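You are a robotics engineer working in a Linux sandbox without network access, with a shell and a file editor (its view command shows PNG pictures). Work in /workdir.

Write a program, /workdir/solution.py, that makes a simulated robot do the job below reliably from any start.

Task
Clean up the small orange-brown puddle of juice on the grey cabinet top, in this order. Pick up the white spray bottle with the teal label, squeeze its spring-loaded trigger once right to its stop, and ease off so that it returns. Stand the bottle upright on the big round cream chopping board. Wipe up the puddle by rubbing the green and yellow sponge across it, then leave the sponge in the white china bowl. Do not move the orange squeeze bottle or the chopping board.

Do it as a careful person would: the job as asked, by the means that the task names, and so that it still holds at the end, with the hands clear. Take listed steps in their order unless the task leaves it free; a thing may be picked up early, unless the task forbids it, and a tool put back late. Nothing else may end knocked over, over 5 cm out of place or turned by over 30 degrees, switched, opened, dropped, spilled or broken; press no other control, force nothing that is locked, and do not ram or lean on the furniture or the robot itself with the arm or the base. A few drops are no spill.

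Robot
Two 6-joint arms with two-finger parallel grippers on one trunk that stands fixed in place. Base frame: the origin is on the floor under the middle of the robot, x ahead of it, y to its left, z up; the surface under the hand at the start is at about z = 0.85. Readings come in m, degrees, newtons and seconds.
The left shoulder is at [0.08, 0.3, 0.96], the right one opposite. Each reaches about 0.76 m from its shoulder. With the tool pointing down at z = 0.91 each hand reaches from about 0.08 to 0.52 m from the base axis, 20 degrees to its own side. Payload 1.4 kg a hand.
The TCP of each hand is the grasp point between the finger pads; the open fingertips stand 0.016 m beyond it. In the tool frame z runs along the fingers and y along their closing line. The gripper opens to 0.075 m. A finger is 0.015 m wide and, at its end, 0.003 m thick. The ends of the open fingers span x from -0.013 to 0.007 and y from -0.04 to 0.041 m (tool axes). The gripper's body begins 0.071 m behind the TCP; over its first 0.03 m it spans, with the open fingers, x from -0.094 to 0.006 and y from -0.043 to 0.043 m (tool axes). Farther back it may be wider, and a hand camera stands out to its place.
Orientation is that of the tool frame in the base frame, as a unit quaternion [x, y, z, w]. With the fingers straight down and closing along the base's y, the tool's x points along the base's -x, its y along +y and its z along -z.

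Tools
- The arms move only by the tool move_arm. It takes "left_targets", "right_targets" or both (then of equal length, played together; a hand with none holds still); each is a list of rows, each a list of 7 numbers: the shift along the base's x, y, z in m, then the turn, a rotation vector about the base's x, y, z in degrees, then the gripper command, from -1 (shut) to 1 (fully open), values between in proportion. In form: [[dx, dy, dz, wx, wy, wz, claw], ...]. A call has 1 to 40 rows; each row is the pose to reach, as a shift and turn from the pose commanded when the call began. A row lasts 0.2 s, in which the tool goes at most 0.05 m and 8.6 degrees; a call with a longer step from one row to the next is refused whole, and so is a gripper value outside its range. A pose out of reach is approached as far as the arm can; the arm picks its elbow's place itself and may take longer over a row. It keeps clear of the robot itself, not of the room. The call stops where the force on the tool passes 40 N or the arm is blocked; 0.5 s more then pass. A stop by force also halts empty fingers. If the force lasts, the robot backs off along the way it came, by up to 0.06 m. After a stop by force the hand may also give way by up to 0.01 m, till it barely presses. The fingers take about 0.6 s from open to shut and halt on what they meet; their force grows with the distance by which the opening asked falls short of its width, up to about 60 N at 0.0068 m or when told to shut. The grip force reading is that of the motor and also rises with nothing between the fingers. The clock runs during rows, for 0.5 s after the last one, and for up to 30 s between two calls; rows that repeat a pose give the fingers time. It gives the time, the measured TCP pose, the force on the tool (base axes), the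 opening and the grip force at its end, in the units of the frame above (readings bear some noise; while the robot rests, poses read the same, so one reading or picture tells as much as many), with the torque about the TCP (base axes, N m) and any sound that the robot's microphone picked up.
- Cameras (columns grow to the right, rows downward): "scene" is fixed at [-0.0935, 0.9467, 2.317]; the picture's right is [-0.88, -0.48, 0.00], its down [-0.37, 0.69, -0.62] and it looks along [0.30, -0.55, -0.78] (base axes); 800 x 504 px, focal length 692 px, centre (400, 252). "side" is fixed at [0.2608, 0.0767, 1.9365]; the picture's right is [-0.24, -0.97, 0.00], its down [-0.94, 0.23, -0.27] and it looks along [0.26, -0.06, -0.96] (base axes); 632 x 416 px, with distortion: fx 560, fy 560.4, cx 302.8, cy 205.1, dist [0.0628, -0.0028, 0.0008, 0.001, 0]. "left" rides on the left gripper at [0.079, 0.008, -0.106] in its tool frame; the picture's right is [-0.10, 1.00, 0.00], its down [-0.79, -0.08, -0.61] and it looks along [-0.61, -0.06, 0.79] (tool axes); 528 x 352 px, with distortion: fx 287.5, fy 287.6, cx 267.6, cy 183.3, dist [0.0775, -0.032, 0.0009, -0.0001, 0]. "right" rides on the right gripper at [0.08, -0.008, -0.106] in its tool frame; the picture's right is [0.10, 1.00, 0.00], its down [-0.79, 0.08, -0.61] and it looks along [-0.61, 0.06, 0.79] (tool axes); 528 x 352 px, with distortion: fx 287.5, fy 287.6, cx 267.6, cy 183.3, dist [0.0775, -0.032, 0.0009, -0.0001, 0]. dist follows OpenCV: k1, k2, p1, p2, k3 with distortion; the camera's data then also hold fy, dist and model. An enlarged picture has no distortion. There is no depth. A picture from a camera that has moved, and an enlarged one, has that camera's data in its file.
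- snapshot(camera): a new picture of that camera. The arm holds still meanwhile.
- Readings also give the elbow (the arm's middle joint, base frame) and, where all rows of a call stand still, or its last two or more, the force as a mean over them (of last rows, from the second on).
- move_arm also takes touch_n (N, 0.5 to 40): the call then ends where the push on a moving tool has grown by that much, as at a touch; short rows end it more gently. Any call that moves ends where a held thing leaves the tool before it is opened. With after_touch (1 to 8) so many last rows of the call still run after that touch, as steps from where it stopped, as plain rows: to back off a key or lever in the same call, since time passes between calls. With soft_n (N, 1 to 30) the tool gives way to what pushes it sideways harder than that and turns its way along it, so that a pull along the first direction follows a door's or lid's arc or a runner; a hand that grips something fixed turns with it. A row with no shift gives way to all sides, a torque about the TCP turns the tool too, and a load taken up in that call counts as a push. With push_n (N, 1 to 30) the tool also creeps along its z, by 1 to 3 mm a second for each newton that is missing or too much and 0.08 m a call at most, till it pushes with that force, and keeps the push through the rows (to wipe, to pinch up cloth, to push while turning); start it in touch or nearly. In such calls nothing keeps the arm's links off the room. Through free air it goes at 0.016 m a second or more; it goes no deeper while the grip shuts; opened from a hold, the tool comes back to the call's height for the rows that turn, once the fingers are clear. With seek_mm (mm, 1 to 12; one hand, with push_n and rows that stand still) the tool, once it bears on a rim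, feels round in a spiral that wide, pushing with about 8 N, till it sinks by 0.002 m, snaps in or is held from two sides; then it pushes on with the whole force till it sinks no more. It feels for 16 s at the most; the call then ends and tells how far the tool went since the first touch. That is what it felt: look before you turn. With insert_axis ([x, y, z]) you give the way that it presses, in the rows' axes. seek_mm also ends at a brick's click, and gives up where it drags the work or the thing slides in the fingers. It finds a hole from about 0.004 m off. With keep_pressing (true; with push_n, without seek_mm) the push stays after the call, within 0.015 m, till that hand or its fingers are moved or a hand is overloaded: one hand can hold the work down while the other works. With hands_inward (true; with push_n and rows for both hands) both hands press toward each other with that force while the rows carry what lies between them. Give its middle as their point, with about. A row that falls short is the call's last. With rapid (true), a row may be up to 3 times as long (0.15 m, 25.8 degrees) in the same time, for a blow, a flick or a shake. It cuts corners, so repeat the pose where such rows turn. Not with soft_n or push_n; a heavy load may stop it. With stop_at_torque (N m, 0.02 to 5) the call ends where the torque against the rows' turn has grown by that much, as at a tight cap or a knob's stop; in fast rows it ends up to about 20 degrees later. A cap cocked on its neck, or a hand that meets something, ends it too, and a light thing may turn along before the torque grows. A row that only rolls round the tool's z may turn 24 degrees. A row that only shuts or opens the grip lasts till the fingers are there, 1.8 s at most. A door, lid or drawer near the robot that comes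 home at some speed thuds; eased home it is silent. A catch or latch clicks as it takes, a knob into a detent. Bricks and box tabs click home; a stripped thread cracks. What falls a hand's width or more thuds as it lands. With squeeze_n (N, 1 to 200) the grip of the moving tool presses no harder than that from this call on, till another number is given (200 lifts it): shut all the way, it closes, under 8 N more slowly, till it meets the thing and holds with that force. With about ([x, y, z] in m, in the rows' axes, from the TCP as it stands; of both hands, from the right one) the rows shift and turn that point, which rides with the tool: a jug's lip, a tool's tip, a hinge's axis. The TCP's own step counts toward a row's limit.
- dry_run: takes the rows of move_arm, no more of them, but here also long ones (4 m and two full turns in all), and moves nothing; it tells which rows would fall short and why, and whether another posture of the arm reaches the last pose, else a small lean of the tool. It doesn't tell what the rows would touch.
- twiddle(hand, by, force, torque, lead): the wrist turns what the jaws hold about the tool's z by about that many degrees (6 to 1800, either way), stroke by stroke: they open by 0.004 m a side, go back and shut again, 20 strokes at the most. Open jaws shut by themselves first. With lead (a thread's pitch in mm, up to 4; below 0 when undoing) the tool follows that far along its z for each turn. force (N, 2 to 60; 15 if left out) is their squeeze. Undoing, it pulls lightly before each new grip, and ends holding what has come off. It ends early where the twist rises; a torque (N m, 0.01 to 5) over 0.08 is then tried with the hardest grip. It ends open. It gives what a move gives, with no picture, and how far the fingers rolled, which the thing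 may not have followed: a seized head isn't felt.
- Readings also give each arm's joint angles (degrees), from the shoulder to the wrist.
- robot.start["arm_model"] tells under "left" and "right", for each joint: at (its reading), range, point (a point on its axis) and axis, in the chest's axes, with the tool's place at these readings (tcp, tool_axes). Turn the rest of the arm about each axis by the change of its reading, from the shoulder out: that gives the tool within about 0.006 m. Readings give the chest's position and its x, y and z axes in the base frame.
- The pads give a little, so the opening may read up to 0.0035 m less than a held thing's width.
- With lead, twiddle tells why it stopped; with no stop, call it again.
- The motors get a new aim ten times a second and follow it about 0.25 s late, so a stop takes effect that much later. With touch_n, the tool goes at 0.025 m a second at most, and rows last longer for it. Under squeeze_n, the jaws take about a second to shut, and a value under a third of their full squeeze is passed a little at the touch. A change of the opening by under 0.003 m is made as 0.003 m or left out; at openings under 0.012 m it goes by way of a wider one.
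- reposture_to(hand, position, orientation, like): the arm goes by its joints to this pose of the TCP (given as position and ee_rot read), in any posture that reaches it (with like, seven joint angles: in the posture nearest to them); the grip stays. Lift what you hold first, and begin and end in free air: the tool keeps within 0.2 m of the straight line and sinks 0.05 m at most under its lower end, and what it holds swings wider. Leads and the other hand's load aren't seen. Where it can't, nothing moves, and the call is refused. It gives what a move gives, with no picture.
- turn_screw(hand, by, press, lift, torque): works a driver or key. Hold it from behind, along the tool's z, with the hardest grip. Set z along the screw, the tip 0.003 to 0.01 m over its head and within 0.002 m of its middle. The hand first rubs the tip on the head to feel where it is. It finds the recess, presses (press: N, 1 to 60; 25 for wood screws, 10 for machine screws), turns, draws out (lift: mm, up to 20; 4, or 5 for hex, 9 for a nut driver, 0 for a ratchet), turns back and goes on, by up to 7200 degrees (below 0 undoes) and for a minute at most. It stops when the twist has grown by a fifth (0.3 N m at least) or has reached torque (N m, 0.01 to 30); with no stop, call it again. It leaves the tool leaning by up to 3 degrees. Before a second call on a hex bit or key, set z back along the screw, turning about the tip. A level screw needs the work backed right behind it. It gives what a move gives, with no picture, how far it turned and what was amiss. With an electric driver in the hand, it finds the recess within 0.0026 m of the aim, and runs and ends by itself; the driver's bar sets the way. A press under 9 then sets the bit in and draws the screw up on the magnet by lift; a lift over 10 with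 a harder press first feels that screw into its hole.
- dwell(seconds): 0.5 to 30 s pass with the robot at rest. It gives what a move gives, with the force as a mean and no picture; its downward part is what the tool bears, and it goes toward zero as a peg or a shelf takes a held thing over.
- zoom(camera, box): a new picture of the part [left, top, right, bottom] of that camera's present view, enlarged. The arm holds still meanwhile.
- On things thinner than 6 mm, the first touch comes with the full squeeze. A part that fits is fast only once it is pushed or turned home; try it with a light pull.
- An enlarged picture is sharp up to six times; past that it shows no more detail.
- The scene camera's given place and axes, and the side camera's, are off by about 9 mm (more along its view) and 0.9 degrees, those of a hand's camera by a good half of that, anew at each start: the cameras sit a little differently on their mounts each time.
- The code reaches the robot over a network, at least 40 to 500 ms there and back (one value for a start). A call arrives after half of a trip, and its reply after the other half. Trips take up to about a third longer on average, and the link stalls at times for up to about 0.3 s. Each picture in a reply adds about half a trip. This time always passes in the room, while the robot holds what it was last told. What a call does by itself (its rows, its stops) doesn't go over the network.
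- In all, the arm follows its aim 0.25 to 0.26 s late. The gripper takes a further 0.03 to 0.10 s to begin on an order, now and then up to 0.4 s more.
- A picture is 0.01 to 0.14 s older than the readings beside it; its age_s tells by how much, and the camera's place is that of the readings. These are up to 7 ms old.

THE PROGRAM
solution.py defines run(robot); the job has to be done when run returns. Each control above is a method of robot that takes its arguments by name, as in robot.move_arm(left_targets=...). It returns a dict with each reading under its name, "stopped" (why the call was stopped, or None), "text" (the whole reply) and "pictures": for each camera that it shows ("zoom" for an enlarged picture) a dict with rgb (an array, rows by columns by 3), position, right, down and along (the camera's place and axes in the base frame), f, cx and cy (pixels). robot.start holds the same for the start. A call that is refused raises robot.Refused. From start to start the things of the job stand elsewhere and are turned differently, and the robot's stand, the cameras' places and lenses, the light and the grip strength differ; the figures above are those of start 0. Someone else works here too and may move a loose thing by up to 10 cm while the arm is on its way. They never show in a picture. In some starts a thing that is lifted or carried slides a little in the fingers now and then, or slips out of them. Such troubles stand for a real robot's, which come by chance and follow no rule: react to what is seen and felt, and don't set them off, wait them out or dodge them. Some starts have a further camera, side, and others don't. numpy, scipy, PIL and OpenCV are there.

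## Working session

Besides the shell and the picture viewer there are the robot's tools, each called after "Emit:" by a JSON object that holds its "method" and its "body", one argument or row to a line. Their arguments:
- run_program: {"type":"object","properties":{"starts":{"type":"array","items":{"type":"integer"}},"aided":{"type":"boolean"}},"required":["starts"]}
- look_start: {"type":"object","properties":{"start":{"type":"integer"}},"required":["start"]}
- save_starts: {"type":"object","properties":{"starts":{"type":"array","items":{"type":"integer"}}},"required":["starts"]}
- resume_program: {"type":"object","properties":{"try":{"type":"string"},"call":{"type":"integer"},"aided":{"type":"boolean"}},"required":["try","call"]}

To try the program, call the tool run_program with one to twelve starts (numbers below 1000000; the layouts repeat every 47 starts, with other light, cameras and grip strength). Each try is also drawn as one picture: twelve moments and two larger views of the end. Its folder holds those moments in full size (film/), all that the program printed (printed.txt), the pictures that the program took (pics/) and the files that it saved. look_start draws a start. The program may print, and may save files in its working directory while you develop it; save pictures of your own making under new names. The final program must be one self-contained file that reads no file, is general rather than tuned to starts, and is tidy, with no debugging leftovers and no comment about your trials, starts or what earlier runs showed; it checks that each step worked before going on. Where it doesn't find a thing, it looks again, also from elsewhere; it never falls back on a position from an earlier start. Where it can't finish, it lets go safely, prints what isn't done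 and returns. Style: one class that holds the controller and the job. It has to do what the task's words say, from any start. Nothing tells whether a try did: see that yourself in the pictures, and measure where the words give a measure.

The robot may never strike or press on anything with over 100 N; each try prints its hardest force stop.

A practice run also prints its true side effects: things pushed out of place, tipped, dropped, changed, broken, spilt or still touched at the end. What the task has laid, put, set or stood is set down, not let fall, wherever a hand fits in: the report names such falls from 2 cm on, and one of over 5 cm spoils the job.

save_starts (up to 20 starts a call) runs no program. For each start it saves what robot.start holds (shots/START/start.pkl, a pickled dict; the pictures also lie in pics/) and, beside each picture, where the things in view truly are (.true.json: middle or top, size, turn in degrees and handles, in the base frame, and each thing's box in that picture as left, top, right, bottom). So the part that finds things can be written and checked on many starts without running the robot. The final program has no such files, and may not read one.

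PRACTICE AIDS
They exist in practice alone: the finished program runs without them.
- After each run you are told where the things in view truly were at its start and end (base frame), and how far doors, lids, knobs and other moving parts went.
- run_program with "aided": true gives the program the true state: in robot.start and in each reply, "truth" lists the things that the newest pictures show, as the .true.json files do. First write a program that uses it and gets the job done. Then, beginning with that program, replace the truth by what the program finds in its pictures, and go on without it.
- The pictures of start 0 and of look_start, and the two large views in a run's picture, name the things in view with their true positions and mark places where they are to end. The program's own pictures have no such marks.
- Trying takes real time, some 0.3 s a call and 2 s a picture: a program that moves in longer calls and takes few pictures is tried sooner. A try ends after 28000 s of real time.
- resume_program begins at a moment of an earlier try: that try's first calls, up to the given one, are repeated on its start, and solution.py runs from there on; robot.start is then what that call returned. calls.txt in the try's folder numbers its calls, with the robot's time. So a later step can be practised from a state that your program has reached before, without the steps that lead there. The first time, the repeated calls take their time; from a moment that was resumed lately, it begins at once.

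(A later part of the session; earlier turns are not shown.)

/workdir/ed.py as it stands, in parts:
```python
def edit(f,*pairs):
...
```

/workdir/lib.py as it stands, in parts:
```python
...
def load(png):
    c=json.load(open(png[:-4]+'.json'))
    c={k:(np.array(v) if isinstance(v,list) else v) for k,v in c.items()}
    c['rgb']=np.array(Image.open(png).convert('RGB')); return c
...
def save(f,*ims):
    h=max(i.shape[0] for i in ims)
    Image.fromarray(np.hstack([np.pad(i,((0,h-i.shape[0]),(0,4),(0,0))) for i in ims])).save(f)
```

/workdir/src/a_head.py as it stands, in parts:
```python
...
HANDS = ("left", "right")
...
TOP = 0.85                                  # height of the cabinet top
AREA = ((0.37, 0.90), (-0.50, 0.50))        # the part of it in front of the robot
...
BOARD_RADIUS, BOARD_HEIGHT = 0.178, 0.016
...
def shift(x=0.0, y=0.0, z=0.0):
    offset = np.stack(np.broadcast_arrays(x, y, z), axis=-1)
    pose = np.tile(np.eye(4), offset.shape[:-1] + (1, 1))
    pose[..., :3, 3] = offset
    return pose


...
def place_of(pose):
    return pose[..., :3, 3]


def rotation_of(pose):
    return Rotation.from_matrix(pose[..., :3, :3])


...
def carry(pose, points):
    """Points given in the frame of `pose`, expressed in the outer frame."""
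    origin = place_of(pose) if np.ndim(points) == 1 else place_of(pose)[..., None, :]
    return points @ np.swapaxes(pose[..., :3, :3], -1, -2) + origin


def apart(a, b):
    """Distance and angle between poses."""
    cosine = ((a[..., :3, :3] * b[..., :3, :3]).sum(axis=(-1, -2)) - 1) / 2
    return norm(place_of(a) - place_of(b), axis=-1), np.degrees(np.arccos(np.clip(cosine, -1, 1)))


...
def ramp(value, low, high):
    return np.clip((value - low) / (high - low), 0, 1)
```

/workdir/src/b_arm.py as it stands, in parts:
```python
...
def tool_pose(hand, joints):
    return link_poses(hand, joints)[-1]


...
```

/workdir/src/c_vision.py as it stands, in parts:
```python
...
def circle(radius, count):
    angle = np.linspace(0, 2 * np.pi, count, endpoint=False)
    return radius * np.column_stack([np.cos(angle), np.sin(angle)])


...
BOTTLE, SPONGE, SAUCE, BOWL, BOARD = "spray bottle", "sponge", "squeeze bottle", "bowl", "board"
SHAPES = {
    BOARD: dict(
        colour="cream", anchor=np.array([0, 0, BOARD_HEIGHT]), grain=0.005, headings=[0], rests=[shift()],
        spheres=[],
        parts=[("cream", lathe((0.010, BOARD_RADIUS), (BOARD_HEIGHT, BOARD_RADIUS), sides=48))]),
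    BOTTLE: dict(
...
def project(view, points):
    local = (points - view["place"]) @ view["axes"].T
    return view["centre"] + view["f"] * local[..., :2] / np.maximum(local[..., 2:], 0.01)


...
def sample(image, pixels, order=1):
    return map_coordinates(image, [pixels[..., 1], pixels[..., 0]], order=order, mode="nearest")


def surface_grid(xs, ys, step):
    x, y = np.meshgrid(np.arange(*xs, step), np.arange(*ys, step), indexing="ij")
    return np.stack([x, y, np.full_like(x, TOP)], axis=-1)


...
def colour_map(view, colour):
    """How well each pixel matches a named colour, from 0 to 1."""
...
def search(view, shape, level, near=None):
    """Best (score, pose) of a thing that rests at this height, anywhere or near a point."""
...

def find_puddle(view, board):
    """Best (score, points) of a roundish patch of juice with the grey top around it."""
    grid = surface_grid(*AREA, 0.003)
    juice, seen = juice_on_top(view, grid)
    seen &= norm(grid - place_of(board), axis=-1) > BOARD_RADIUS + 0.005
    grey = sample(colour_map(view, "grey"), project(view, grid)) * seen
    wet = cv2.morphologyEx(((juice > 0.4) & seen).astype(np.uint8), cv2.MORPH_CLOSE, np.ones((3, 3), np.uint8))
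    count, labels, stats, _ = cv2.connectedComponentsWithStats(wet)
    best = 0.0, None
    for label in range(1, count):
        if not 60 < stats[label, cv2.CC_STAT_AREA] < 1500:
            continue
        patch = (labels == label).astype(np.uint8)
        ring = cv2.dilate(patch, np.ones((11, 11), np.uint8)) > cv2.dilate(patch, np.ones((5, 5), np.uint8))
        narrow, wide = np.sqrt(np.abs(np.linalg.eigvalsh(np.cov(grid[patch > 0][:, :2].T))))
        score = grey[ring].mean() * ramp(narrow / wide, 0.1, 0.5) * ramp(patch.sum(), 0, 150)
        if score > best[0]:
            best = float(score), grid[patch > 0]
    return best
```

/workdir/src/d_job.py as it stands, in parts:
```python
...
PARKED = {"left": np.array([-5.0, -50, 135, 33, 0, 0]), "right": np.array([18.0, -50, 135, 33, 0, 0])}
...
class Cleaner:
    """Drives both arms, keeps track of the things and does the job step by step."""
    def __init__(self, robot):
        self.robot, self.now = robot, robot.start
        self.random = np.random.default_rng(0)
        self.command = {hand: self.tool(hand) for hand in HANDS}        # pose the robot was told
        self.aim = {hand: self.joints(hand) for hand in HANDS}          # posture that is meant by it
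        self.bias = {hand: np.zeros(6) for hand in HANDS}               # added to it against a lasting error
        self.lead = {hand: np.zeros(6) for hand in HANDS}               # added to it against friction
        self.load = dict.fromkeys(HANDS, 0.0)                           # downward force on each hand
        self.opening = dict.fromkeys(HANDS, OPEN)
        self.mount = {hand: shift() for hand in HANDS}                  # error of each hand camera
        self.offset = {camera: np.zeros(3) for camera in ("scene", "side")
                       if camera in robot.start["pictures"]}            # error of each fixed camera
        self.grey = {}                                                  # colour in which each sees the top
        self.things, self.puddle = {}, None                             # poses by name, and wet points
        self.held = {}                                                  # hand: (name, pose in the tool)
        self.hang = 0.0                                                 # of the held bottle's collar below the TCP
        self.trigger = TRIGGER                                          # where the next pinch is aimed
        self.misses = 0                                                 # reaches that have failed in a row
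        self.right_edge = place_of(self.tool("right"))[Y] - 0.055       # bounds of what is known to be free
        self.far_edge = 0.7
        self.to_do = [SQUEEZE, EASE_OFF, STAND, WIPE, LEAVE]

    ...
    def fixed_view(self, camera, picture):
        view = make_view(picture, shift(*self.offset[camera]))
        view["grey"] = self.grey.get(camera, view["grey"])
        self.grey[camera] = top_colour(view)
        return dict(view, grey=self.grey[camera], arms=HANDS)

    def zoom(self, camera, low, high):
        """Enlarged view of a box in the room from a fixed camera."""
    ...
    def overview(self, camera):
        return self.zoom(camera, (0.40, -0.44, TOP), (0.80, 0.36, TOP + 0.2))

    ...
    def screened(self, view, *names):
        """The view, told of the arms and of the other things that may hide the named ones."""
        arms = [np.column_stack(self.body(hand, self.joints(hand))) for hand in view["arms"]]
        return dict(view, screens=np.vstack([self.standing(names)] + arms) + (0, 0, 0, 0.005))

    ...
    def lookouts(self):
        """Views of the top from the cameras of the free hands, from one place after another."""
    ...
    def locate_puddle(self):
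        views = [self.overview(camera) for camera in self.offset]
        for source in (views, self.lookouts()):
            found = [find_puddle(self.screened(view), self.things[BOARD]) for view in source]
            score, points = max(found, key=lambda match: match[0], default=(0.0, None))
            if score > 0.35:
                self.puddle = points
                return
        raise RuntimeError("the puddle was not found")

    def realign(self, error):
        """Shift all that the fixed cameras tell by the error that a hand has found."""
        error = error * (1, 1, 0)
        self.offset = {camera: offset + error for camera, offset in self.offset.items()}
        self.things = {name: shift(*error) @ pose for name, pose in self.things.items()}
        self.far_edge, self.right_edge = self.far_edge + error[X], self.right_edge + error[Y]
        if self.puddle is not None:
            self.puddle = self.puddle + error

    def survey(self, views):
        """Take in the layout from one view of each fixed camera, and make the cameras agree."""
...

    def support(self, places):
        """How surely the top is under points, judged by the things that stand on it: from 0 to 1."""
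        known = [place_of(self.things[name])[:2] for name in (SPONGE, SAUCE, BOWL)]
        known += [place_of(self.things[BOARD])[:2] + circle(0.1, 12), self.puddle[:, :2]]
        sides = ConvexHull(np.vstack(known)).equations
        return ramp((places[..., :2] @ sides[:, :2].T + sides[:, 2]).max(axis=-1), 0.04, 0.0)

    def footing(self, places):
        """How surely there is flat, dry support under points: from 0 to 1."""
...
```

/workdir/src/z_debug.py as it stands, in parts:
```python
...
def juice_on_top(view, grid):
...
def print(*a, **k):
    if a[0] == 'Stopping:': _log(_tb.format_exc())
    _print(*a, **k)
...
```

```bash
cd /workdir && cat tv.py | head -40; cat mkworlds.py | head -60; python -c "
import pickle
w=pickle.load(open('worlds.pkl','rb'))
print(type(w),len(w)); k=list(w)[0] if isinstance(w,dict) else 0; print(w[k])"; ls runs | wc -l; nproc; ls runs/044_start133 runs/044_start133/pics
```

```text
import sys,pickle,json,glob,time
exec(''.join(open(f'src/{n}.py').read() for n in ('a_head','b_arm','c_vision')))
np.set_printoptions(suppress=True,linewidth=200,precision=3)
from PIL import Image
NM={BOTTLE:'spray bottle',SPONGE:'sponge',SAUCE:'chilli squeeze bottle',BOWL:'china bowl',BOARD:'chopping board'}
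def truth(s):
    th={}
    for f in glob.glob(f'shots/{s}/pics/*.true.json'):
        for t in json.load(open(f))['things']: th[t['name']]=t
    return th
def tpose(n,t):
    c=np.array(t['centre']); yaw=0
    if n==BOTTLE: return shift(*c)@turn(Z,t['yaw']+180)@shift(-.003,0,-.135)
    if n==SPONGE:
        if 'corners' in t:
            k=np.array(t['corners'])[:,:2]; e=max([k[1]-k[0],k[2]-k[1]],key=norm); yaw=np.degrees(np.arctan2(e[1],e[0]))
        else: yaw=t['yaw']
        return shift(*c)@turn(Z,yaw)
    return shift(*c[:2],TOP)
def draw(im,v,sh,pose,col=(255,0,255)):
    p,_=outline(v,sh,pose)
    for u in project(v,carry(pose,p)): im[int(round(u[1])),int(round(u[0]))]=col
def joints(d,h):
    j=np.array(d[h+'_joint angles']); k=1 if h=='right' else -1
    return np.array([k*j[0],j[1],j[3],j[4],k*(j[5]-90),k*j[6]])
if __name__=='__main__':
  cam=sys.argv[1]
  for s in map(int,sys.argv[2:]):
    d=pickle.load(open(f'shots/{s}/start.pkl','rb')); th=truth(s)
    v=make_view(d['pictures'][cam],shift()); v['grey']=top_colour(v); im=v['rgb'].copy(); line=f"{s:2d} {v['grey'].astype(int)}"; t0=time.time()
    arms=[np.column_stack(arm_spheres(h,joints(d,h))) for h in HANDS]; found={}
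    for n,sh in SHAPES.items():
        v['screens']=np.vstack(arms+[spheres_of(k,p) for k,p in found.items()])
        sc,pose=search(v,sh,TOP)
        if pose is None: line+=' | none'; continue
        if sc>.35 or n==BOARD: found[n]=pose
        T=tpose(n,th[NM[n]]); e=(place_of(pose)-place_of(T))[:2]*1000; m=180 if n==SPONGE else 360
        line+=f" | {sc:.2f} {e[0]:4.0f} {e[1]:4.0f}"+(f" {(heading_of(pose)-heading_of(T)+m/2)%m-m/2:3.0f}" if len(sh['headings'])>1 else '')
        draw(im,v,sh,pose)
    v['screens']=np.vstack(arms+[spheres_of(k,p) for k,p in found.items()])
exec(open('tv.py').read().split("if __name__")[0])
W={}
for s in range(30):
    d=pickle.load(open(f'shots/{s}/start.pkl','rb')); th=truth(s); things={n:tpose(n,th[NM[n]]) for n in SHAPES}
    v=make_view(d['pictures']['scene'],shift()); v['grey']=top_colour(v)
    arms=[np.column_stack(arm_spheres(h,joints(d,h))) for h in HANDS]; v['screens']=np.vstack(arms)
    es=[place_of(things[n])-place_of(search(v,SHAPES[n],TOP,place_of(things[n]))[1]) for n in (BOARD,SPONGE)]; e=np.mean(es,0)*(1,1,0)
    v['screens']=np.vstack(arms+[spheres_of(k,shift(*-e)@p) for k,p in things.items()])
    sc,pts=find_puddle(v,shift(*-e)@things[BOARD])
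    dr=np.array(th['cabinet drawer']['centre'])
    if pts is None: print(s,'none'); continue
    pts=pts+e
    W[s]=dict(things=things,puddle=pts,drawer=dr,start={k:x for k,x in d.items() if k!='pictures'},pictures={k:dict(p,rgb=np.zeros((8,8,3),np.uint8)) for k,p in d['pictures'].items()})
    print(s,'%.2f'%sc,dr[:2],'pud',pts.mean(0)[:2],'r %.2f'%norm((pts.mean(0)-BASES['right'])[:2]),'sp',place_of(things[SPONGE])[:2],'%.0f'%((heading_of(things[SPONGE])+90)%180-90),'or',place_of(things[SAUCE])[:2],'bowl',place_of(things[BOWL])[:2],'rim %.3f'%(norm((pts.mean(0)-place_of(things[BOARD]))[:2])-BOARD_RADIUS))
pickle.dump(W,open('worlds.pkl','wb'))
<class 'dict'> 29
{'things': {'board': array([[1.   , 0.   , 0.   , 0.566],
       [0.   , 1.   , 0.   , 0.255],
       [0.   , 0.   , 1.   , 0.85 ],
       [0.   , 0.   , 0.   , 1.   ]]), 'spray bottle': array([[-0.30901699,  0.95105652,  0.        ,  0.59792705],
       [-0.95105652, -0.30901699,  0.        , -0.09714683],
       [ 0.        ,  0.        ,  1.        ,  0.85      ],
       [ 0.        ,  0.        ,  0.        ,  1.        ]]), 'squeeze bottle': array([[ 1.   ,  0.   ,  0.   ,  0.446],
       [ 0.   ,  1.   ,  0.   , -0.342],
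       [ 0.   ,  0.   ,  1.   ,  0.85 ],
       [ 0.   ,  0.   ,  0.   ,  1.   ]]), 'sponge': array([[-0.61239774, -0.79054981,  0.        ,  0.436     ],
       [ 0.79054981, -0.61239774,  0.        , -0.216     ],
       [ 0.        ,  0.        ,  1.        ,  0.867     ],
       [ 0.        ,  0.        ,  0.        ,  1.        ]]), 'bowl': array([[ 1.   ,  0.   ,  0.   ,  0.621],
       [ 0.   ,  1.   ,  0.   , -0.266],
       [ 0.   ,  0.   ,  1.   ,  0.85 ],
       [ 0.   ,  0.   ,  0.   ,  1.   ]])}, 'puddle': array([[ 0.43181698, -0.08620238,  0.85      ],
       [ 0.43181698, -0.08320238,  0.85      ],
       [ 0.43181698, -0.08020238,  0.85      ],
       ...,
       [ 0.48881698, -0.07420238,  0.85      ],
       [ 0.48881698, -0.07120238,  0.85      ],
       [ 0.48881698, -0.06820238,  0.85      ]], shape=(383, 3)), 'drawer': array([0.499, 0.233, 0.688]), 'start': {'stopped': None, 'text': 'time_s: 0.0\nleft_position: [0.3947, 0.2978, 0.8892]\nleft_ee_rot: [0.005, 1.0, -0.002, -0.004]\nleft_ft_force: [-0.7, -0.6, 0.0]\nleft_ft_torque: [0.02, 0.01, -0.01]\nleft_grip_width: 0.075\nleft_gripper_force: 0.0\nleft_joint angles: [0.3, 26.5, 0.0, 92.7, 61.4, 89.8, -0.3]\nleft_elbow: [0.198, 0.2988, 1.196]\nright_position: [0.4973, -0.298, 0.8889]\nright_ee_rot: [-0.004, 1.0, 0.003, 0.004]\nright_ft_force: [-1.3, 0.2, 0.2]\nright_ft_torque: [0.02, -0.04, 0.0]\nright_grip_width: 0.075\nright_gripper_force: 0.1\nright_joint angles: [0.2, 51.7, 0.0, 50.8, 77.0, 89.7, -0.3]\nright_elbow: [0.2871, -0.2991, 1.1241]\nchest position: [-0.0, -0.0001, 0.96]\nchest axes: [[1.0, 0.0, 0.0], [0.0, 1.0, 0.0], [0.0, 0.0, 1.0]]', 'time_s': 0.0, 'left_position': [0.3947, 0.2978, 0.8892], 'left_ee_rot': [0.005, 1.0, -0.002, -0.004], 'left_ft_force': [-0.7, -0.6, 0.0], 'left_ft_torque':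 [0.02, 0.01, -0.01], 'left_grip_width': 0.075, 'left_gripper_force': 0.0, 'left_joint angles': [0.3, 26.5, 0.0, 92.7, 61.4, 89.8, -0.3], 'left_elbow': [0.198, 0.2988, 1.196], 'right_position': [0.4973, -0.298, 0.8889], 'right_ee_rot': [-0.004, 1.0, 0.003, 0.004], 'right_ft_force': [-1.3, 0.2, 0.2], 'right_ft_torque': [0.02, -0.04, 0.0], 'right_grip_width': 0.075, 'right_gripper_force': 0.1, 'right_joint angles': [0.2, 51.7, 0.0, 50.8, 77.0, 89.7, -0.3], 'right_elbow': [0.2871, -0.2991, 1.1241], 'chest position': [-0.0, -0.0001, 0.96], 'chest axes': [[1.0, 0.0, 0.0], [0.0, 1.0, 0.0], [0.0, 0.0, 1.0]], 'arm_model': {'left': {'at': [0.29, 26.48, 0.0, 92.71, 61.36, 89.78, -0.27], 'range': [[-148.0, 173.0], [-88.0, 118.0], [0.0, 0.0], [2.0, 175.0], [-88.0, 88.0], [2.0, 178.0], [-118.0, 118.0]], 'point': [[0.06, 0.3, -0.0409], [0.08, 0.2999, 0.0], [0.08, 0.2999, 0.0], [0.1977, 0.2993, 0.2363], [0.4409, 0.298, 0.1692], [0.4796, 0.2978, 0.0948], [0.4398, 0.2979, 0.0599]], 'axis': [[0.0, 0.0, -1.0], [0.0051, 1.0, 0.0], [0.0, 0.0, 0.0], [0.0051, 1.0, 0.0], [0.0051, 1.0, 0.0], [0.9999, -0.0051, -0.0096], [0.0096, 0.0037, 0.9999]], 'slides': [False, False, False, False, False, False, False], 'tcp': [0.3946, 0.2979, -0.0707], 'tool_axes': [[-0.9999, 0.0098, 0.0096], [0.0098, 0.9999, -0.0038], [-0.0096, -0.0037, -0.9999]]}, 'right': {'at': [0.16, 51.66, 0.0, 50.78, 77.04, 89.67, -0.26], 'range': [[-148.0, 173.0], [-88.0, 118.0], [0.0, 0.0], [2.0, 175.0], [-88.0, 88.0], [2.0, 178.0], [-118.0, 118.0]], 'point': [[0.06, -0.3, -0.0409], [0.08, -0.2999, 0.0], [0.08, -0.2999, 0.0], [0.2871, -0.2993, 0.1638], [0.5392, -0.2986, 0.1696], [0.5794, -0.2985, 0.0959], [0.5402, -0.2984, 0.0603]], 'axis': [[0.0, 0.0, 1.0], [-0.0029, 1.0, 0.0], [0.0, 0.0, 0.0], [-0.0029, 1.0, 0.0], [-0.0029, 1.0, 0.0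], [-1.0, -0.0029, -0.009], [0.009, 0.0057, -0.9999]], 'slides': [False, False, False, False, False, False, False], 'tcp': [0.4974, -0.298, -0.0711], 'tool_axes': [[-0.9999, -0.0074, -0.009], [-0.0074, 1.0, 0.0056], [0.009, 0.0057, -0.9999]]}}}, 'pictures': {'scene': {'position': array([-0.0935,  0.9467,  2.317 ]), 'right': array([-0.8776, -0.4795,  0.    ]), 'down': array([-0.3748,  0.686 , -0.6236]), 'along': array([ 0.299 , -0.5472, -0.7818]), 'f': 692.4, 'cx': 400.0, 'cy': 252.0, 'age_s': 0.112, 'rgb': array([[[0, 0, 0],
        [0, 0, 0],
        [0, 0, 0],
        [0, 0, 0],
        [0, 0, 0],
        [0, 0, 0],
        [0, 0, 0],
        [0, 0, 0]],

       [[0, 0, 0],
        [0, 0, 0],
        [0, 0, 0],
        [0, 0, 0],
        [0, 0, 0],
        [0, 0, 0],
        [0, 0, 0],
        [0, 0, 0]],

       [[0, 0, 0],
        [0, 0, 0],
        [0, 0, 0],
        [0, 0, 0],
        [0, 0, 0],
        [0, 0, 0],
        [0, 0, 0],
        [0, 0, 0]],

       [[0, 0, 0],
        [0, 0, 0],
        [0, 0, 0],
        [0, 0, 0],
        [0, 0, 0],
        [0, 0, 0],
        [0, 0, 0],
        [0, 0, 0]],

       [[0, 0, 0],
        [0, 0, 0],
        [0, 0, 0],
        [0, 0, 0],
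        [0, 0, 0],
        [0, 0, 0],
        [0, 0, 0],
        [0, 0, 0]],

       [[0, 0, 0],
        [0, 0, 0],
        [0, 0, 0],
        [0, 0, 0],
        [0, 0, 0],
        [0, 0, 0],
        [0, 0, 0],
        [0, 0, 0]],

       [[0, 0, 0],
        [0, 0, 0],
        [0, 0, 0],
        [0, 0, 0],
        [0, 0, 0],
        [0, 0, 0],
        [0, 0, 0],
        [0, 0, 0]],

       [[0, 0, 0],
        [0, 0, 0],
        [0, 0, 0],
        [0, 0, 0],
        [0, 0, 0],
        [0, 0, 0],
        [0, 0, 0],
        [0, 0, 0]]], dtype=uint8)}, 'right': {'position': array([ 0.417 , -0.3073,  0.9955]), 'right': array([-0.1049,  0.9945,  0.0052]), 'down': array([0.7818, 0.0792, 0.6185]), 'along': array([ 0.6147,  0.069 , -0.7858]), 'f': 287.5, 'cx': 267.6, 'cy': 183.3, 'fy': 287.6, 'dist': array([ 0.0775, -0.032 ,  0.0009, -0.0001,  0.    ]), 'model': 'radial', 'age_s': 0.098, 'rgb': array([[[0, 0, 0],
        [0, 0, 0],
        [0, 0, 0],
        [0, 0, 0],
        [0, 0, 0],
        [0, 0, 0],
        [0, 0, 0],
        [0, 0, 0]],

       [[0, 0, 0],
        [0, 0, 0],
        [0, 0, 0],
        [0, 0, 0],
        [0, 0, 0],
        [0, 0, 0],
        [0, 0, 0],
        [0, 0, 0]],

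       [[0, 0, 0],
        [0, 0, 0],
        [0, 0, 0],
        [0, 0, 0],
        [0, 0, 0],
        [0, 0, 0],
        [0, 0, 0],
        [0, 0, 0]],

       [[0, 0, 0],
        [0, 0, 0],
        [0, 0, 0],
        [0, 0, 0],
        [0, 0, 0],
        [0, 0, 0],
        [0, 0, 0],
        [0, 0, 0]],

       [[0, 0, 0],
        [0, 0, 0],
        [0, 0, 0],
        [0, 0, 0],
        [0, 0, 0],
        [0, 0, 0],
        [0, 0, 0],
        [0, 0, 0]],

       [[0, 0, 0],
        [0, 0, 0],
        [0, 0, 0],
        [0, 0, 0],
        [0, 0, 0],
        [0, 0, 0],
        [0, 0, 0],
        [0, 0, 0]],

       [[0, 0, 0],
        [0, 0, 0],
        [0, 0, 0],
        [0, 0, 0],
        [0, 0, 0],
        [0, 0, 0],
        [0, 0, 0],
        [0, 0, 0]],

       [[0, 0, 0],
        [0, 0, 0],
        [0, 0, 0],
        [0, 0, 0],
        [0, 0, 0],
        [0, 0, 0],
        [0, 0, 0],
        [0, 0, 0]]], dtype=uint8)}, 'left': {'position': array([0.3164, 0.3066, 0.9966]), 'right': array([ 0.1072,  0.9942, -0.0043]), 'down': array([ 0.7928, -0.0828,  0.6038]), 'along': array([ 0.6001, -0.0681, -0.7971]), 'f': 287.5, 'cx': 267.6, 'cy': 183.3, 'fy': 287.6, 'dist': array([ 0.0775, -0.032 ,  0.0009, -0.0001,  0.    ]), 'model': 'radial', 'age_s': 0.117, 'rgb': array([[[0, 0, 0],
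        [0, 0, 0],
        [0, 0, 0],
        [0, 0, 0],
        [0, 0, 0],
        [0, 0, 0],
        [0, 0, 0],
        [0, 0, 0]],

       [[0, 0, 0],
        [0, 0, 0],
        [0, 0, 0],
        [0, 0, 0],
        [0, 0, 0],
        [0, 0, 0],
        [0, 0, 0],
        [0, 0, 0]],

       [[0, 0, 0],
        [0, 0, 0],
        [0, 0, 0],
        [0, 0, 0],
        [0, 0, 0],
        [0, 0, 0],
        [0, 0, 0],
        [0, 0, 0]],

       [[0, 0, 0],
        [0, 0, 0],
        [0, 0, 0],
        [0, 0, 0],
        [0, 0, 0],
        [0, 0, 0],
        [0, 0, 0],
        [0, 0, 0]],

       [[0, 0, 0],
        [0, 0, 0],
        [0, 0, 0],
        [0, 0, 0],
        [0, 0, 0],
        [0, 0, 0],
        [0, 0, 0],
        [0, 0, 0]],

       [[0, 0, 0],
        [0, 0, 0],
        [0, 0, 0],
        [0, 0, 0],
        [0, 0, 0],
        [0, 0, 0],
        [0, 0, 0],
        [0, 0, 0]],

       [[0, 0, 0],
        [0, 0, 0],
        [0, 0, 0],
        [0, 0, 0],
        [0, 0, 0],
        [0, 0, 0],
        [0, 0, 0],
        [0, 0, 0]],

       [[0, 0, 0],
        [0, 0, 0],
        [0, 0, 0],
        [0, 0, 0],
        [0, 0, 0],
        [0, 0, 0],
        [0, 0, 0],
        [0, 0, 0]]], dtype=uint8)}, 'side': {'position': array([0.2608, 0.0767, 1.9365]), 'right': array([-0.237 , -0.9715,  0.    ]), 'down': array([-0.9364,  0.2284, -0.2665]), 'along': array([ 0.2589, -0.0632, -0.9638]), 'f': 560.0, 'cx': 302.8, 'cy': 205.1, 'fy': 560.4, 'dist': array([ 0.0628, -0.0028,  0.0008,  0.001 ,  0.    ]), 'model': 'radial', 'age_s': 0.107, 'rgb': array([[[0, 0, 0],
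        [0, 0, 0],
        [0, 0, 0],
        [0, 0, 0],
        [0, 0, 0],
        [0, 0, 0],
        [0, 0, 0],
        [0, 0, 0]],

       [[0, 0, 0],
        [0, 0, 0],
        [0, 0, 0],
        [0, 0, 0],
        [0, 0, 0],
        [0, 0, 0],
        [0, 0, 0],
        [0, 0, 0]],

       [[0, 0, 0],
        [0, 0, 0],
        [0, 0, 0],
        [0, 0, 0],
        [0, 0, 0],
        [0, 0, 0],
        [0, 0, 0],
        [0, 0, 0]],

       [[0, 0, 0],
        [0, 0, 0],
        [0, 0, 0],
        [0, 0, 0],
        [0, 0, 0],
        [0, 0, 0],
        [0, 0, 0],
        [0, 0, 0]],

       [[0, 0, 0],
        [0, 0, 0],
        [0, 0, 0],
        [0, 0, 0],
        [0, 0, 0],
        [0, 0, 0],
        [0, 0, 0],
        [0, 0, 0]],

       [[0, 0, 0],
        [0, 0, 0],
        [0, 0, 0],
        [0, 0, 0],
        [0, 0, 0],
        [0, 0, 0],
        [0, 0, 0],
        [0, 0, 0]],

       [[0, 0, 0],
        [0, 0, 0],
        [0, 0, 0],
        [0, 0, 0],
        [0, 0, 0],
        [0, 0, 0],
        [0, 0, 0],
        [0, 0, 0]],

       [[0, 0, 0],
        [0, 0, 0],
        [0, 0, 0],
        [0, 0, 0],
        [0, 0, 0],
        [0, 0, 0],
        [0, 0, 0],
        [0, 0, 0]]], dtype=uint8)}}}
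179
2
runs/044_start133:
calls.txt
film
film.png
pics
printed.txt
solution.py

runs/044_start133/pics:
000_left.json
000_left.png
000_right.json
000_right.png
000_scene.json
000_scene.png
000_side.json
000_side.png
004_left.json
004_left.png
008_right.json
008_right.png
009_zoom.json
009_zoom.png
010_zoom.json
010_zoom.png
011_zoom.json
011_zoom.png
013_zoom.json
013_zoom.png
014_zoom.json
014_zoom.png
015_zoom.json
015_zoom.png
016_zoom.json
016_zoom.png
018_zoom.json
018_zoom.png
019_right.json
019_right.png
022_right.json
022_right.png
024_right.json
024_right.png
027_right.json
027_right.png
030_right.json
030_right.png
034_left.json
034_left.png
037_left.json
037_left.png
039_left.json
039_left.png
041_left.json
041_left.png
046_left.json
046_left.png
049_right.json
049_right.png
051_zoom.json
051_zoom.png
058_zoom.json
058_zoom.png
060_zoom.json
060_zoom.png
061_zoom.json
061_zoom.png
062_zoom.json
062_zoom.png
065_zoom.json
065_zoom.png
066_zoom.json
066_zoom.png
067_right.json
067_right.png
069_right.json
069_right.png
071_right.json
071_right.png
077_right.json
077_right.png
083_right.json
083_right.png
088_right.json
088_right.png
```

```bash
cd /workdir && cat > tq.py <<'EOF'
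"""cache the survey of each saved run (one per start): things, offsets"""
import sys,pickle,json,glob,re,os
exec(''.join(open(f'src/{n}.py').read() for n in ('a_head','b_arm','c_vision','d_job')))
from PIL import Image
np.set_printoptions(suppress=True,linewidth=200,precision=3)
def load(p):
    j=json.load(open(p[:-4]+'.json')); j['rgb']=np.array(Image.open(p).convert('RGB')); return j
def setup(r,cached=None):
    class R: pass
    R.start={'pictures':{c:load(f'{r}/pics/000_{c}.png') for c in ('scene','side') if os.path.exists(f'{r}/pics/000_{c}.png')}}
    for h in HANDS:
        t=tool_pose(h,PARKED[h]); R.start[h+'_position']=place_of(t); R.start[h+'_ee_rot']=rotation_of(t).as_quat(); R.start[h+'_grip_width']=.075
    c=Cleaner(R); c.right_edge=-.353
    zs=sorted(glob.glob(r+'/pics/*zoom.png'))
    vs=[c.fixed_view(cam,load(p)) for cam,p in zip(c.offset,zs)]
    if cached: c.things,c.offset=cached
    else: c.survey(vs)
    vs=[c.fixed_view(cam,load(p)) for cam,p in zip(c.offset,zs)]
    return c,vs
def runs():
    out={}
    for r in sorted(glob.glob('runs/*_start*')):
        m=re.match(r'runs/(\d+)_start(\d+)$',r)
        if m and glob.glob(r+'/pics/009_zoom.png') and glob.glob(r+'/pics/008_right.png'): out[int(m[2])]=r
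    return out
if __name__=='__main__':
    C=pickle.load(open('survey.pkl','rb')) if os.path.exists('survey.pkl') else {}
    for s,r in runs().items():
        if r not in C:
            c,_=setup(r); C[r]=(c.things,c.offset); pickle.dump(C,open('survey.pkl','wb'))
    print(len(C))
EOF
time timeout 560 python tq.py
```

```text
real	9m20.012s
user	9m7.071s
sys	0m1.074s
```

```bash
cd /workdir && python - <<'EOF'
import pickle
exec(open('tq.py').read().split("if __name__")[0])
C=pickle.load(open('survey.pkl','rb')); print(len(C),len(runs()))
EOF
(OMP_NUM_THREADS=1 nohup python tq.py > tq.log 2>&1 &) ; sleep 1; echo started
```

```text
42 104
started
```

```bash
cd /workdir && cat > tr.py <<'EOF'
exec(open('tq.py').read().split("if __name__")[0])
import time
for _ in range(5):
    try: C=pickle.load(open('survey.pkl','rb')); break
    except Exception: time.sleep(1)
def cands(view,board):
    grid = surface_grid(*AREA, 0.003)
    juice, seen = juice_on_top(view, grid)
    seen &= norm(grid - place_of(board), axis=-1) > BOARD_RADIUS + 0.005
    grey = sample(colour_map(view, "grey"), project(view, grid)) * seen
    wet = cv2.morphologyEx(((juice > 0.4) & seen).astype(np.uint8), cv2.MORPH_CLOSE, np.ones((3, 3), np.uint8))
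    count, labels, stats, _ = cv2.connectedComponentsWithStats(wet); out=[]
    for label in range(1, count):
        if not 60 < stats[label, cv2.CC_STAT_AREA] < 1500: continue
        patch = (labels == label).astype(np.uint8)
        ring = cv2.dilate(patch, np.ones((11, 11), np.uint8)) > cv2.dilate(patch, np.ones((5, 5), np.uint8))
        narrow, wide = np.sqrt(np.abs(np.linalg.eigvalsh(np.cov(grid[patch > 0][:, :2].T))))
        out.append((grey[ring].mean() * ramp(narrow / wide, 0.1, 0.5) * ramp(patch.sum(), 0, 150),grid[patch>0]))
    return sorted(out,key=lambda o:-o[0])
for s,r in sorted(runs().items()):
    if r not in C or (len(sys.argv)>1 and not eval(sys.argv[1])): continue
    c,vs=setup(r,C[r]); line=f'{s:3d}'
    if len(c.things)<5: print(s,'missing',set(SHAPES)-set(c.things)); continue
    known=np.vstack([place_of(c.things[n])[:2] for n in (SPONGE,SAUCE,BOWL,BOTTLE)]+[place_of(c.things[BOARD])[:2]+circle(0.1,12)])
    eq=ConvexHull(known).equations
    for v in vs:
        line+=' |'
        for sc,p in cands(c.screened(v),c.things[BOARD]):
            if sc>.15: m=p.mean(0); line+=f' [{sc:.2f} {len(p)} {m[0]:.2f},{m[1]:.2f} o{100*(eq[:,:2]@m[:2]+eq[:,2]).max():.0f}]'
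    print(line)
EOF
OMP_NUM_THREADS=1 timeout 500 python tr.py
```

```text
  5 | [0.81 407 0.56,-0.09 o-1] [0.31 61 0.42,0.13 o15] | [0.81 407 0.56,-0.09 o-1] [0.22 61 0.42,0.24 o16]
  6 | [0.82 385 0.55,-0.08 o-3] [0.34 74 0.44,0.33 o12] [0.26 69 0.44,0.21 o10] | [0.81 389 0.55,-0.08 o-3] [0.24 91 0.54,-0.30 o-0] [0.16 70 0.46,0.07 o7]
  7 | [0.83 372 0.55,-0.13 o-1] [0.29 73 0.44,0.17 o13] [0.26 63 0.44,0.05 o12] [0.21 74 0.55,-0.37 o-0] | [0.86 376 0.55,-0.12 o-0]
  8 | [0.82 392 0.51,-0.14 o0] | [0.81 398 0.51,-0.14 o0] [0.29 73 0.38,0.08 o17]
  9 | [0.81 383 0.50,-0.08 o0] [0.27 79 0.38,0.24 o16] | [0.93 369 0.51,-0.08 o0]
 11 | [0.85 380 0.45,-0.08 o2] | [0.85 368 0.45,-0.09 o1] [0.17 74 0.53,-0.34 o-1]
 12 | [0.84 389 0.51,-0.09 o-3] [0.31 65 0.38,0.11 o10] [0.16 78 0.38,0.23 o11] | [0.90 365 0.51,-0.08 o-3]
 13 | [0.86 378 0.52,-0.07 o-1] | [0.83 370 0.52,-0.07 o-2]
 15 | [0.83 395 0.52,-0.08 o1] [0.33 81 0.40,0.22 o15] | [0.91 396 0.52,-0.08 o1] [0.34 62 0.42,0.15 o12] [0.17 64 0.43,0.28 o14]
 16 | [0.83 376 0.46,-0.13 o1] [0.22 68 0.49,-0.39 o0] | [0.81 391 0.46,-0.13 o1]
 17 | [0.89 369 0.51,-0.12 o1] | [0.86 386 0.51,-0.12 o2] [0.29 70 0.41,0.12 o15]
 18 | [0.82 375 0.56,-0.08 o-1] [0.28 68 0.42,0.34 o20] | [0.85 387 0.55,-0.07 o-0]
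 19 | [0.81 402 0.56,-0.07 o-4] [0.50 95 0.84,-0.44 o13] [0.39 185 0.77,-0.48 o17] [0.30 71 0.43,0.11 o11] [0.18 80 0.40,-0.04 o13] | [0.87 373 0.56,-0.06 o-3] [0.31 61 0.47,0.05 o7] [0.17 74 0.46,0.31 o11]
 20 | [0.85 359 0.50,-0.07 o-1] [0.18 62 0.41,0.34 o15] | [0.82 392 0.50,-0.07 o-1]
 21 | [0.85 367 0.48,-0.08 o0] | [0.85 368 0.48,-0.08 o0]
 22 | [0.84 373 0.51,-0.09 o0] [0.26 72 0.42,0.26 o15] | [0.85 394 0.51,-0.09 o0] [0.42 85 0.41,0.03 o12] [0.39 89 0.40,0.16 o15]
 23 | [0.82 389 0.46,-0.13 o-3] | [0.82 391 0.46,-0.13 o-3]
 24 | [0.85 348 0.50,-0.12 o1] | [0.83 394 0.50,-0.12 o1] [0.67 124 0.81,-0.46 o18]
 25 | [0.83 400 0.52,-0.04 o-3] | [0.82 396 0.52,-0.05 o-3]
 26 | [0.82 423 0.51,-0.08 o-1] [0.29 68 0.38,0.13 o15] [0.29 76 0.38,0.24 o16] | [0.81 409 0.51,-0.09 o-2] [0.33 90 0.39,0.26 o16] [0.29 76 0.38,0.13 o14]
 27 | [0.83 397 0.50,-0.09 o0] [0.17 64 0.51,-0.30 o0] | [0.83 398 0.50,-0.09 o0] [0.17 65 0.51,-0.30 o0]
 28 | [0.86 353 0.52,-0.08 o-2] [0.21 65 0.41,0.13 o11] | [0.83 389 0.52,-0.08 o-2] [0.34 85 0.39,-0.02 o11] [0.25 65 0.40,0.13 o11]
 29 | [0.83 390 0.52,-0.12 o-3] [0.32 63 0.40,0.06 o9] [0.25 62 0.40,0.30 o11] [0.25 82 0.53,-0.38 o-0] | [0.83 380 0.52,-0.12 o-3]
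 47 | [0.82 376 0.46,-0.08 o-2] | [0.80 397 0.46,-0.08 o-2]
 48 | [0.81 373 0.57,-0.10 o-2] | [0.81 373 0.57,-0.10 o-2]
 49 | [0.80 397 0.47,-0.14 o-0] [0.25 89 0.49,-0.39 o-0] | [0.79 396 0.47,-0.14 o-0] [0.25 89 0.49,-0.39 o-0]
 50 | [0.89 354 0.51,-0.12 o-3] | [0.89 352 0.51,-0.12 o-3]
 51 | [0.83 403 0.58,-0.10 o-1] [0.20 67 0.43,0.22 o11] | [0.83 405 0.58,-0.10 o-1]
 52 | [0.82 377 0.55,-0.07 o-2] | [0.89 384 0.55,-0.07 o-2]
 53 | [0.81 381 0.56,-0.07 o-2] [0.32 81 0.41,0.26 o14] | [0.87 371 0.56,-0.07 o-2]
 54 | [0.85 387 0.57,-0.15 o-0] [0.56 127 0.45,0.19 o15] [0.32 68 0.44,0.30 o19] [0.24 74 0.57,-0.41 o-0] [0.23 67 0.45,0.06 o13] | [0.85 387 0.57,-0.15 o-0] [0.28 79 0.46,0.10 o13] [0.21 71 0.58,-0.40 o-1]
 55 | [0.81 386 0.52,-0.13 o-0] [0.38 80 0.40,0.29 o21] [0.19 73 0.39,0.17 o19] | [0.81 407 0.52,-0.12 o0] [0.28 84 0.41,0.09 o16] [0.27 66 0.40,-0.07 o13]
 56 | [0.82 401 0.51,-0.10 o0] [0.24 87 0.40,0.25 o15] [0.16 62 0.40,0.14 o14]
 58 | [0.83 382 0.44,-0.10 o2] [0.16 70 0.51,-0.37 o-0] | [0.83 383 0.44,-0.10 o2]
 59 | [0.83 362 0.51,-0.09 o-3] | [0.81 398 0.50,-0.08 o-3] [0.19 62 0.38,0.16 o10]
 60 | [0.80 406 0.51,-0.08 o-1] [0.20 62 0.38,0.21 o16] | [0.81 373 0.52,-0.09 o-2] [0.22 91 0.41,0.26 o13]
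62 missing {'board'}
 63 | [0.83 370 0.46,-0.13 o1] [0.28 92 0.49,-0.39 o0] | [0.83 384 0.46,-0.13 o1]
 64 | [0.84 399 0.51,-0.14 o2] [0.42 85 0.42,0.19 o15] | [0.82 405 0.50,-0.14 o2] [0.30 82 0.38,0.09 o18] [0.28 70 0.38,0.22 o20]
 65 | [0.82 374 0.55,-0.09 o-1] [0.52 169 0.76,-0.46 o22] [0.41 78 0.87,-0.38 o21] [0.28 63 0.41,0.07 o15] [0.16 111 0.83,-0.44 o23] | [0.82 374 0.55,-0.09 o-1] [0.48 169 0.76,-0.46 o22] [0.43 82 0.87,-0.38 o21] [0.28 63 0.41,0.07 o15] [0.16 111 0.83,-0.44 o23]
 66 | [0.82 379 0.58,-0.07 o-4] | [0.83 379 0.58,-0.07 o-4]
 67 | [0.88 375 0.52,-0.08 o-1] | [0.84 407 0.52,-0.07 o-1] [0.44 99 0.42,0.16 o13] [0.20 90 0.42,0.29 o15]
 69 | [0.83 388 0.50,-0.07 o1] [0.37 145 0.79,-0.49 o22] | [0.88 367 0.51,-0.07 o0] [0.30 61 0.41,0.17 o13]
 70 | [0.84 374 0.46,-0.13 o-3] | [0.85 379 0.46,-0.13 o-3]
 71 | [0.84 408 0.51,-0.15 o1] | [0.86 393 0.51,-0.15 o1]
 72 | [0.82 351 0.51,-0.02 o-4] [0.37 136 0.39,0.29 o11] | [0.83 390 0.51,-0.01 o-3]
 75 | [0.90 346 0.51,-0.09 o-2] | [0.88 386 0.51,-0.08 o-2] [0.33 86 0.41,0.12 o9]
```

```bash
cd /workdir && cat ed.py | head -20 && python - <<'EOF'
exec(open('ed.py').read())
s=open('src/c_vision.py').read()
i=s.index('def find_puddle')
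s=s[:i]+'''def juice_patches(view, board):
    """(score, points) of each patch in the juice's colour. A puddle is roundish, palm-sized and ringed by grey."""
    grid = surface_grid(*AREA, 0.003)
    juice, seen = juice_on_top(view, grid)
    seen &= norm(grid - place_of(board), axis=-1) > BOARD_RADIUS + 0.005
    grey = sample(colour_map(view, "grey"), project(view, grid)) * seen
    wet = cv2.morphologyEx(((juice > 0.4) & seen).astype(np.uint8), cv2.MORPH_CLOSE, np.ones((3, 3), np.uint8))
    _, labels, stats, _ = cv2.connectedComponentsWithStats(wet)
    for label, area in enumerate(stats[:, cv2.CC_STAT_AREA]):
        if 60 < area < 1500:
            patch = (labels == label).astype(np.uint8)
            ring = cv2.dilate(patch, np.ones((11, 11), np.uint8)) > cv2.dilate(patch, np.ones((5, 5), np.uint8))
            narrow, wide = np.sqrt(np.abs(np.linalg.eigvalsh(np.cov(grid[patch > 0][:, :2].T))))
            size = ramp(area, 0, 300) * ramp(area, 1500, 700)
            yield grey[ring].mean() * ramp(narrow / wide, 0.1, 0.5) * size, grid[patch > 0]


'''
open('src/c_vision.py','w').write(s)
edit('d_job','''        views = [self.overview(camera) for camera in self.offset]
        for source in (views, self.lookouts()):
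            found = [find_puddle(self.screened(view), self.things[BOARD]) for view in source]
            score, points = max(found, key=lambda match: match[0], default=(0.0, None))
            if score > 0.35:
                self.puddle = points
                return
''','''        """Choose the likeliest patch of juice: one that lies among the things and on which the views agree."""
        for views in ([self.overview(camera) for camera in self.offset], self.lookouts()):
            patches = [patch for view in views for patch in juice_patches(self.screened(view), self.things[BOARD])]
            middles = np.reshape([points.mean(axis=0) for _, points in patches], (-1, 3))
            scores = self.support(middles, 0.2) * [score for score, _ in patches]
            votes = (scores + (norm(middles - middles[:, None], axis=-1) < 0.03) @ scores) / 2
            if np.any(votes > 0.35):
                self.puddle = patches[votes.argmax()][1]
                return
''',
'''    def support(self, places):
''','''    def support(self, places, margin=0.04):
''',
'''.max(axis=-1), 0.04, 0.0)

    def footing''','''.max(axis=-1), margin, 0.0)

    def footing''',
'''        self.things, self.puddle = {}, None                             # poses''','''        self.things, self.puddle = {}, np.zeros((0, 3))                 # poses''',
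'''        if self.puddle is not None:
            self.puddle = self.puddle + error
''','''        self.puddle = self.puddle + error
''')
EOF
grep -n "find_puddle\|puddle is" *.py src/*.py | grep -v "^solution" | cut -c1-160; cat tq.log
```

```text
def edit(f,*pairs):
    s=open(f'src/{f}.py').read()
    for a,b in zip(pairs[::2],pairs[1::2]):
        if isinstance(a,tuple):
            i=s.index(a[0]); j=s.index(a[1],i+1); s=s[:i]+b+s[j:]
        else:
            assert s.count(a)==1,(s.count(a),a); s=s.replace(a,b)
    open(f'src/{f}.py','w').write(s)
mkworlds.py:9:    sc,pts=find_puddle(v,shift(*-e)@things[BOARD])
tp.py:13:    b=search(v,SHAPES[BOARD],TOP)[1]; s,p=find_puddle(v,b); print(s,None if p is None else (len(p),p.mean(0)),v['grey'])
tv.py:41:    sc,pts=find_puddle(v,found[BOARD]); line+=f" | P {sc:.2f} "+(f"{pts.mean(0)[:2]-th['cabinet drawer']['centre'][:2]} {len(pts)}" if sc else '')
src/c_vision.py:411:    """(score, points) of each patch in the juice's colour. A puddle is roundish, palm-sized and ringed by grey."""
src/y_look.py:10:        self.things=dict(keep); s,p=find_puddle(self.screened(v),keep[BOARD]); _log('LOOK',*out,'pud %.2f'%s,'' if p is None else p.mean(0)[:2]
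```

```bash
cd /workdir && grep -c "juice_patches" src/c_vision.py src/d_job.py && cat > ts.py <<'EOF'
exec(open('tq.py').read().split("if __name__")[0])
C=pickle.load(open('survey.pkl','rb')); print(len(C),'cached of',len(runs()))
true_,false_=[],[]
for s,r in sorted(runs().items()):
    if r not in C: continue
    c,vs=setup(r,C[r])
    if len(c.things)<5: print(r,'missing',set(SHAPES)-set(c.things)); continue
    c.overview=lambda cam: vs[list(c.offset).index(cam)]; c.lookouts=lambda: iter(())
    per=[[(float(sc*c.support(p.mean(0),.2)),len(p),p.mean(0)) for sc,p in juice_patches(c.screened(v),c.things[BOARD])] for v in vs]
    c.locate_puddle(); m=c.puddle.mean(0)
    if not(.42<m[0]<.6 and -.17<m[1]<0): print(r,'odd',m)
    for k,l in enumerate(per):
        t=[x for x in l if norm(x[2]-m)<.03]; true_.append((round(max([x[0] for x in t],default=0),2),s,k))
        false_+=[(round(x[0],2),s,k,x[1]) for x in l if norm(x[2]-m)>=.03]
print('lowest true',sorted(true_)[:10]); print('highest false',sorted(false_)[::-1][:10])
EOF
while pgrep -f "python tq.py" >/dev/null; do sleep 5; done; OMP_NUM_THREADS=1 timeout 300 python ts.py
```

```text
src/c_vision.py:1
src/d_job.py:1
104 cached of 104
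runs/016_start62 missing {'board'}
lowest true [(0.57, 30, 1), (0.58, 30, 0), (0.59, 124, 1), (0.6, 124, 0), (0.65, 105, 1), (0.74, 111, 0), (0.75, 64, 1), (0.76, 16, 1), (0.76, 58, 0), (0.76, 58, 1)]
highest false [(0.29, 128, 1, 141), (0.23, 133, 1, 191), (0.18, 42, 0, 95), (0.16, 110, 0, 101), (0.16, 107, 1, 133), (0.15, 113, 0, 254), (0.15, 96, 0, 100), (0.14, 128, 1, 85), (0.14, 63, 0, 92), (0.14, 45, 1, 99)]
```

```bash
cd /workdir && python - <<'EOF'
exec(open('tq.py').read().split("if __name__")[0])
C=pickle.load(open('survey.pkl','rb'))
r='runs/016_start62'
c,vs=setup(r,C[r]); print(list(c.offset), open(r+'/printed.txt').read()[:300])
ims=[]
for v in vs:
    print(v['grey'],v['place'],[ (round(s,2),place_of(p)) for s,p in [search(c.screened(v,BOARD),SHAPES[BOARD],TOP)] if p is not None])
    for i in (v['rgb'],np.dstack([(colour_map(v,'cream')*255).astype(np.uint8)]*3)): ims.append(cv2.resize(i,(int(260*i.shape[1]/i.shape[0]),260),interpolation=cv2.INTER_AREA))
Image.fromarray(np.hstack(ims)).save('v/b.png')
EOF
```

```text
['scene', 'side'] The job is done.

[198.379 189.538 178.035] [0.486 0.656 1.695] [(0.22, array([0.644, 0.219, 0.85 ]))]
[195.683 187.049 175.548] [0.486 0.656 1.695] [(0.23, array([0.644, 0.219, 0.85 ]))]
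```

View /workdir/v/b.png

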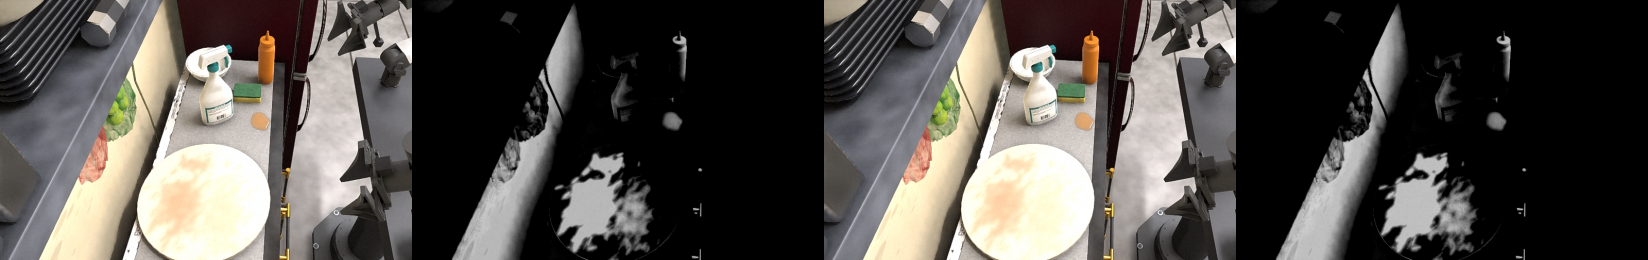

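```bash
cd /workdir && cat > tt.py <<'EOF'
exec(open('tq.py').read().split("if __name__")[0])
C=pickle.load(open('survey.pkl','rb'))
names=[n for n in SHAPES if len(sys.argv)<3 or n in sys.argv[2:]]
res={}
for s,r in sorted(runs().items()):
    c,vs=setup(r,C[r])
    if BOARD not in c.things: c.things[BOARD]=shift(.62,.22,TOP)
    if len(vs)>1 and norm(vs[0]['place']-vs[1]['place'])<.1: vs=vs[:1]
    for k,v in enumerate(vs):
        for n in names:
            sc,p=search(c.screened(v,n),SHAPES[n],TOP,carry(c.things[n],SHAPES[n]['anchor']))
            res[s,k,n]=(sc,np.inf if p is None else apart(p,c.things[n])[0],v['grey'].max())
pickle.dump(res,open(sys.argv[1],'wb'))
for n in names:
    for k in (0,1):
        l=sorted((x[0],s,x[1],x[2]) for (s,kk,nn),x in res.items() if kk==k and nn==n)
        print(n,k,len(l),'med %.2f'%l[len(l)//2][0],' '.join(f'{s}:{a:.2f}/{d*1000:.0f}mm/g{g:.0f}' for a,s,d,g in l[:7]))
EOF
time OMP_NUM_THREADS=1 timeout 570 python tt.py v/sc0.pkl
```

```text
board 0 104 med 0.93 62:0.22/24mm/g198 39:0.54/5mm/g179 102:0.60/6mm/g190 50:0.65/0mm/g183 99:0.66/6mm/g188 75:0.69/4mm/g164 17:0.72/5mm/g175
board 1 91 med 0.94 30:0.65/3mm/g113 91:0.68/5mm/g167 9:0.70/1mm/g167 44:0.70/3mm/g152 101:0.73/1mm/g154 125:0.77/2mm/g159 138:0.77/0mm/g138
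spray bottle 0 104 med 0.75 7:0.56/2mm/g150 128:0.57/4mm/g169 103:0.60/6mm/g148 110:0.62/4mm/g152 118:0.62/0mm/g173 53:0.62/10mm/g139 141:0.63/2mm/g170
spray bottle 1 91 med 0.82 105:0.60/1mm/g140 35:0.62/4mm/g131 31:0.64/1mm/g149 9:0.65/2mm/g167 42:0.66/1mm/g144 19:0.67/2mm/g149 30:0.67/4mm/g113
squeeze bottle 0 104 med 0.80 91:0.68/4mm/g161 9:0.70/4mm/g167 110:0.71/0mm/g152 133:0.72/4mm/g158 75:0.72/1mm/g164 118:0.72/5mm/g173 37:0.72/4mm/g149
squeeze bottle 1 91 med 0.74 128:0.32/24mm/g176 6:0.36/31mm/g153 107:0.43/18mm/g173 133:0.46/3mm/g162 100:0.48/2mm/g152 24:0.56/1mm/g154 34:0.57/0mm/g139
sponge 0 104 med 0.88 141:0.62/6mm/g170 91:0.64/1mm/g161 26:0.64/0mm/g134 44:0.70/0mm/g160 127:0.71/0mm/g146 45:0.71/2mm/g144 111:0.73/6mm/g146
sponge 1 91 med 0.84 134:0.65/1mm/g146 34:0.66/1mm/g139 75:0.67/1mm/g180 141:0.67/5mm/g151 35:0.68/2mm/g131 94:0.69/1mm/g164 119:0.70/5mm/g158
bowl 0 104 med 0.78 113:0.27/39mm/g124 75:0.48/13mm/g164 71:0.53/2mm/g138 133:0.59/4mm/g158 122:0.62/1mm/g155 101:0.63/6mm/g139 26:0.64/3mm/g134
bowl 1 91 med 0.82 107:0.25/45mm/g173 30:0.55/4mm/g113 128:0.59/1mm/g176 36:0.66/2mm/g136 12:0.67/3mm/g148 125:0.70/1mm/g159 101:0.70/4mm/g154
real	1m38.851s
user	1m35.304s
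sys	0m1.298s
```

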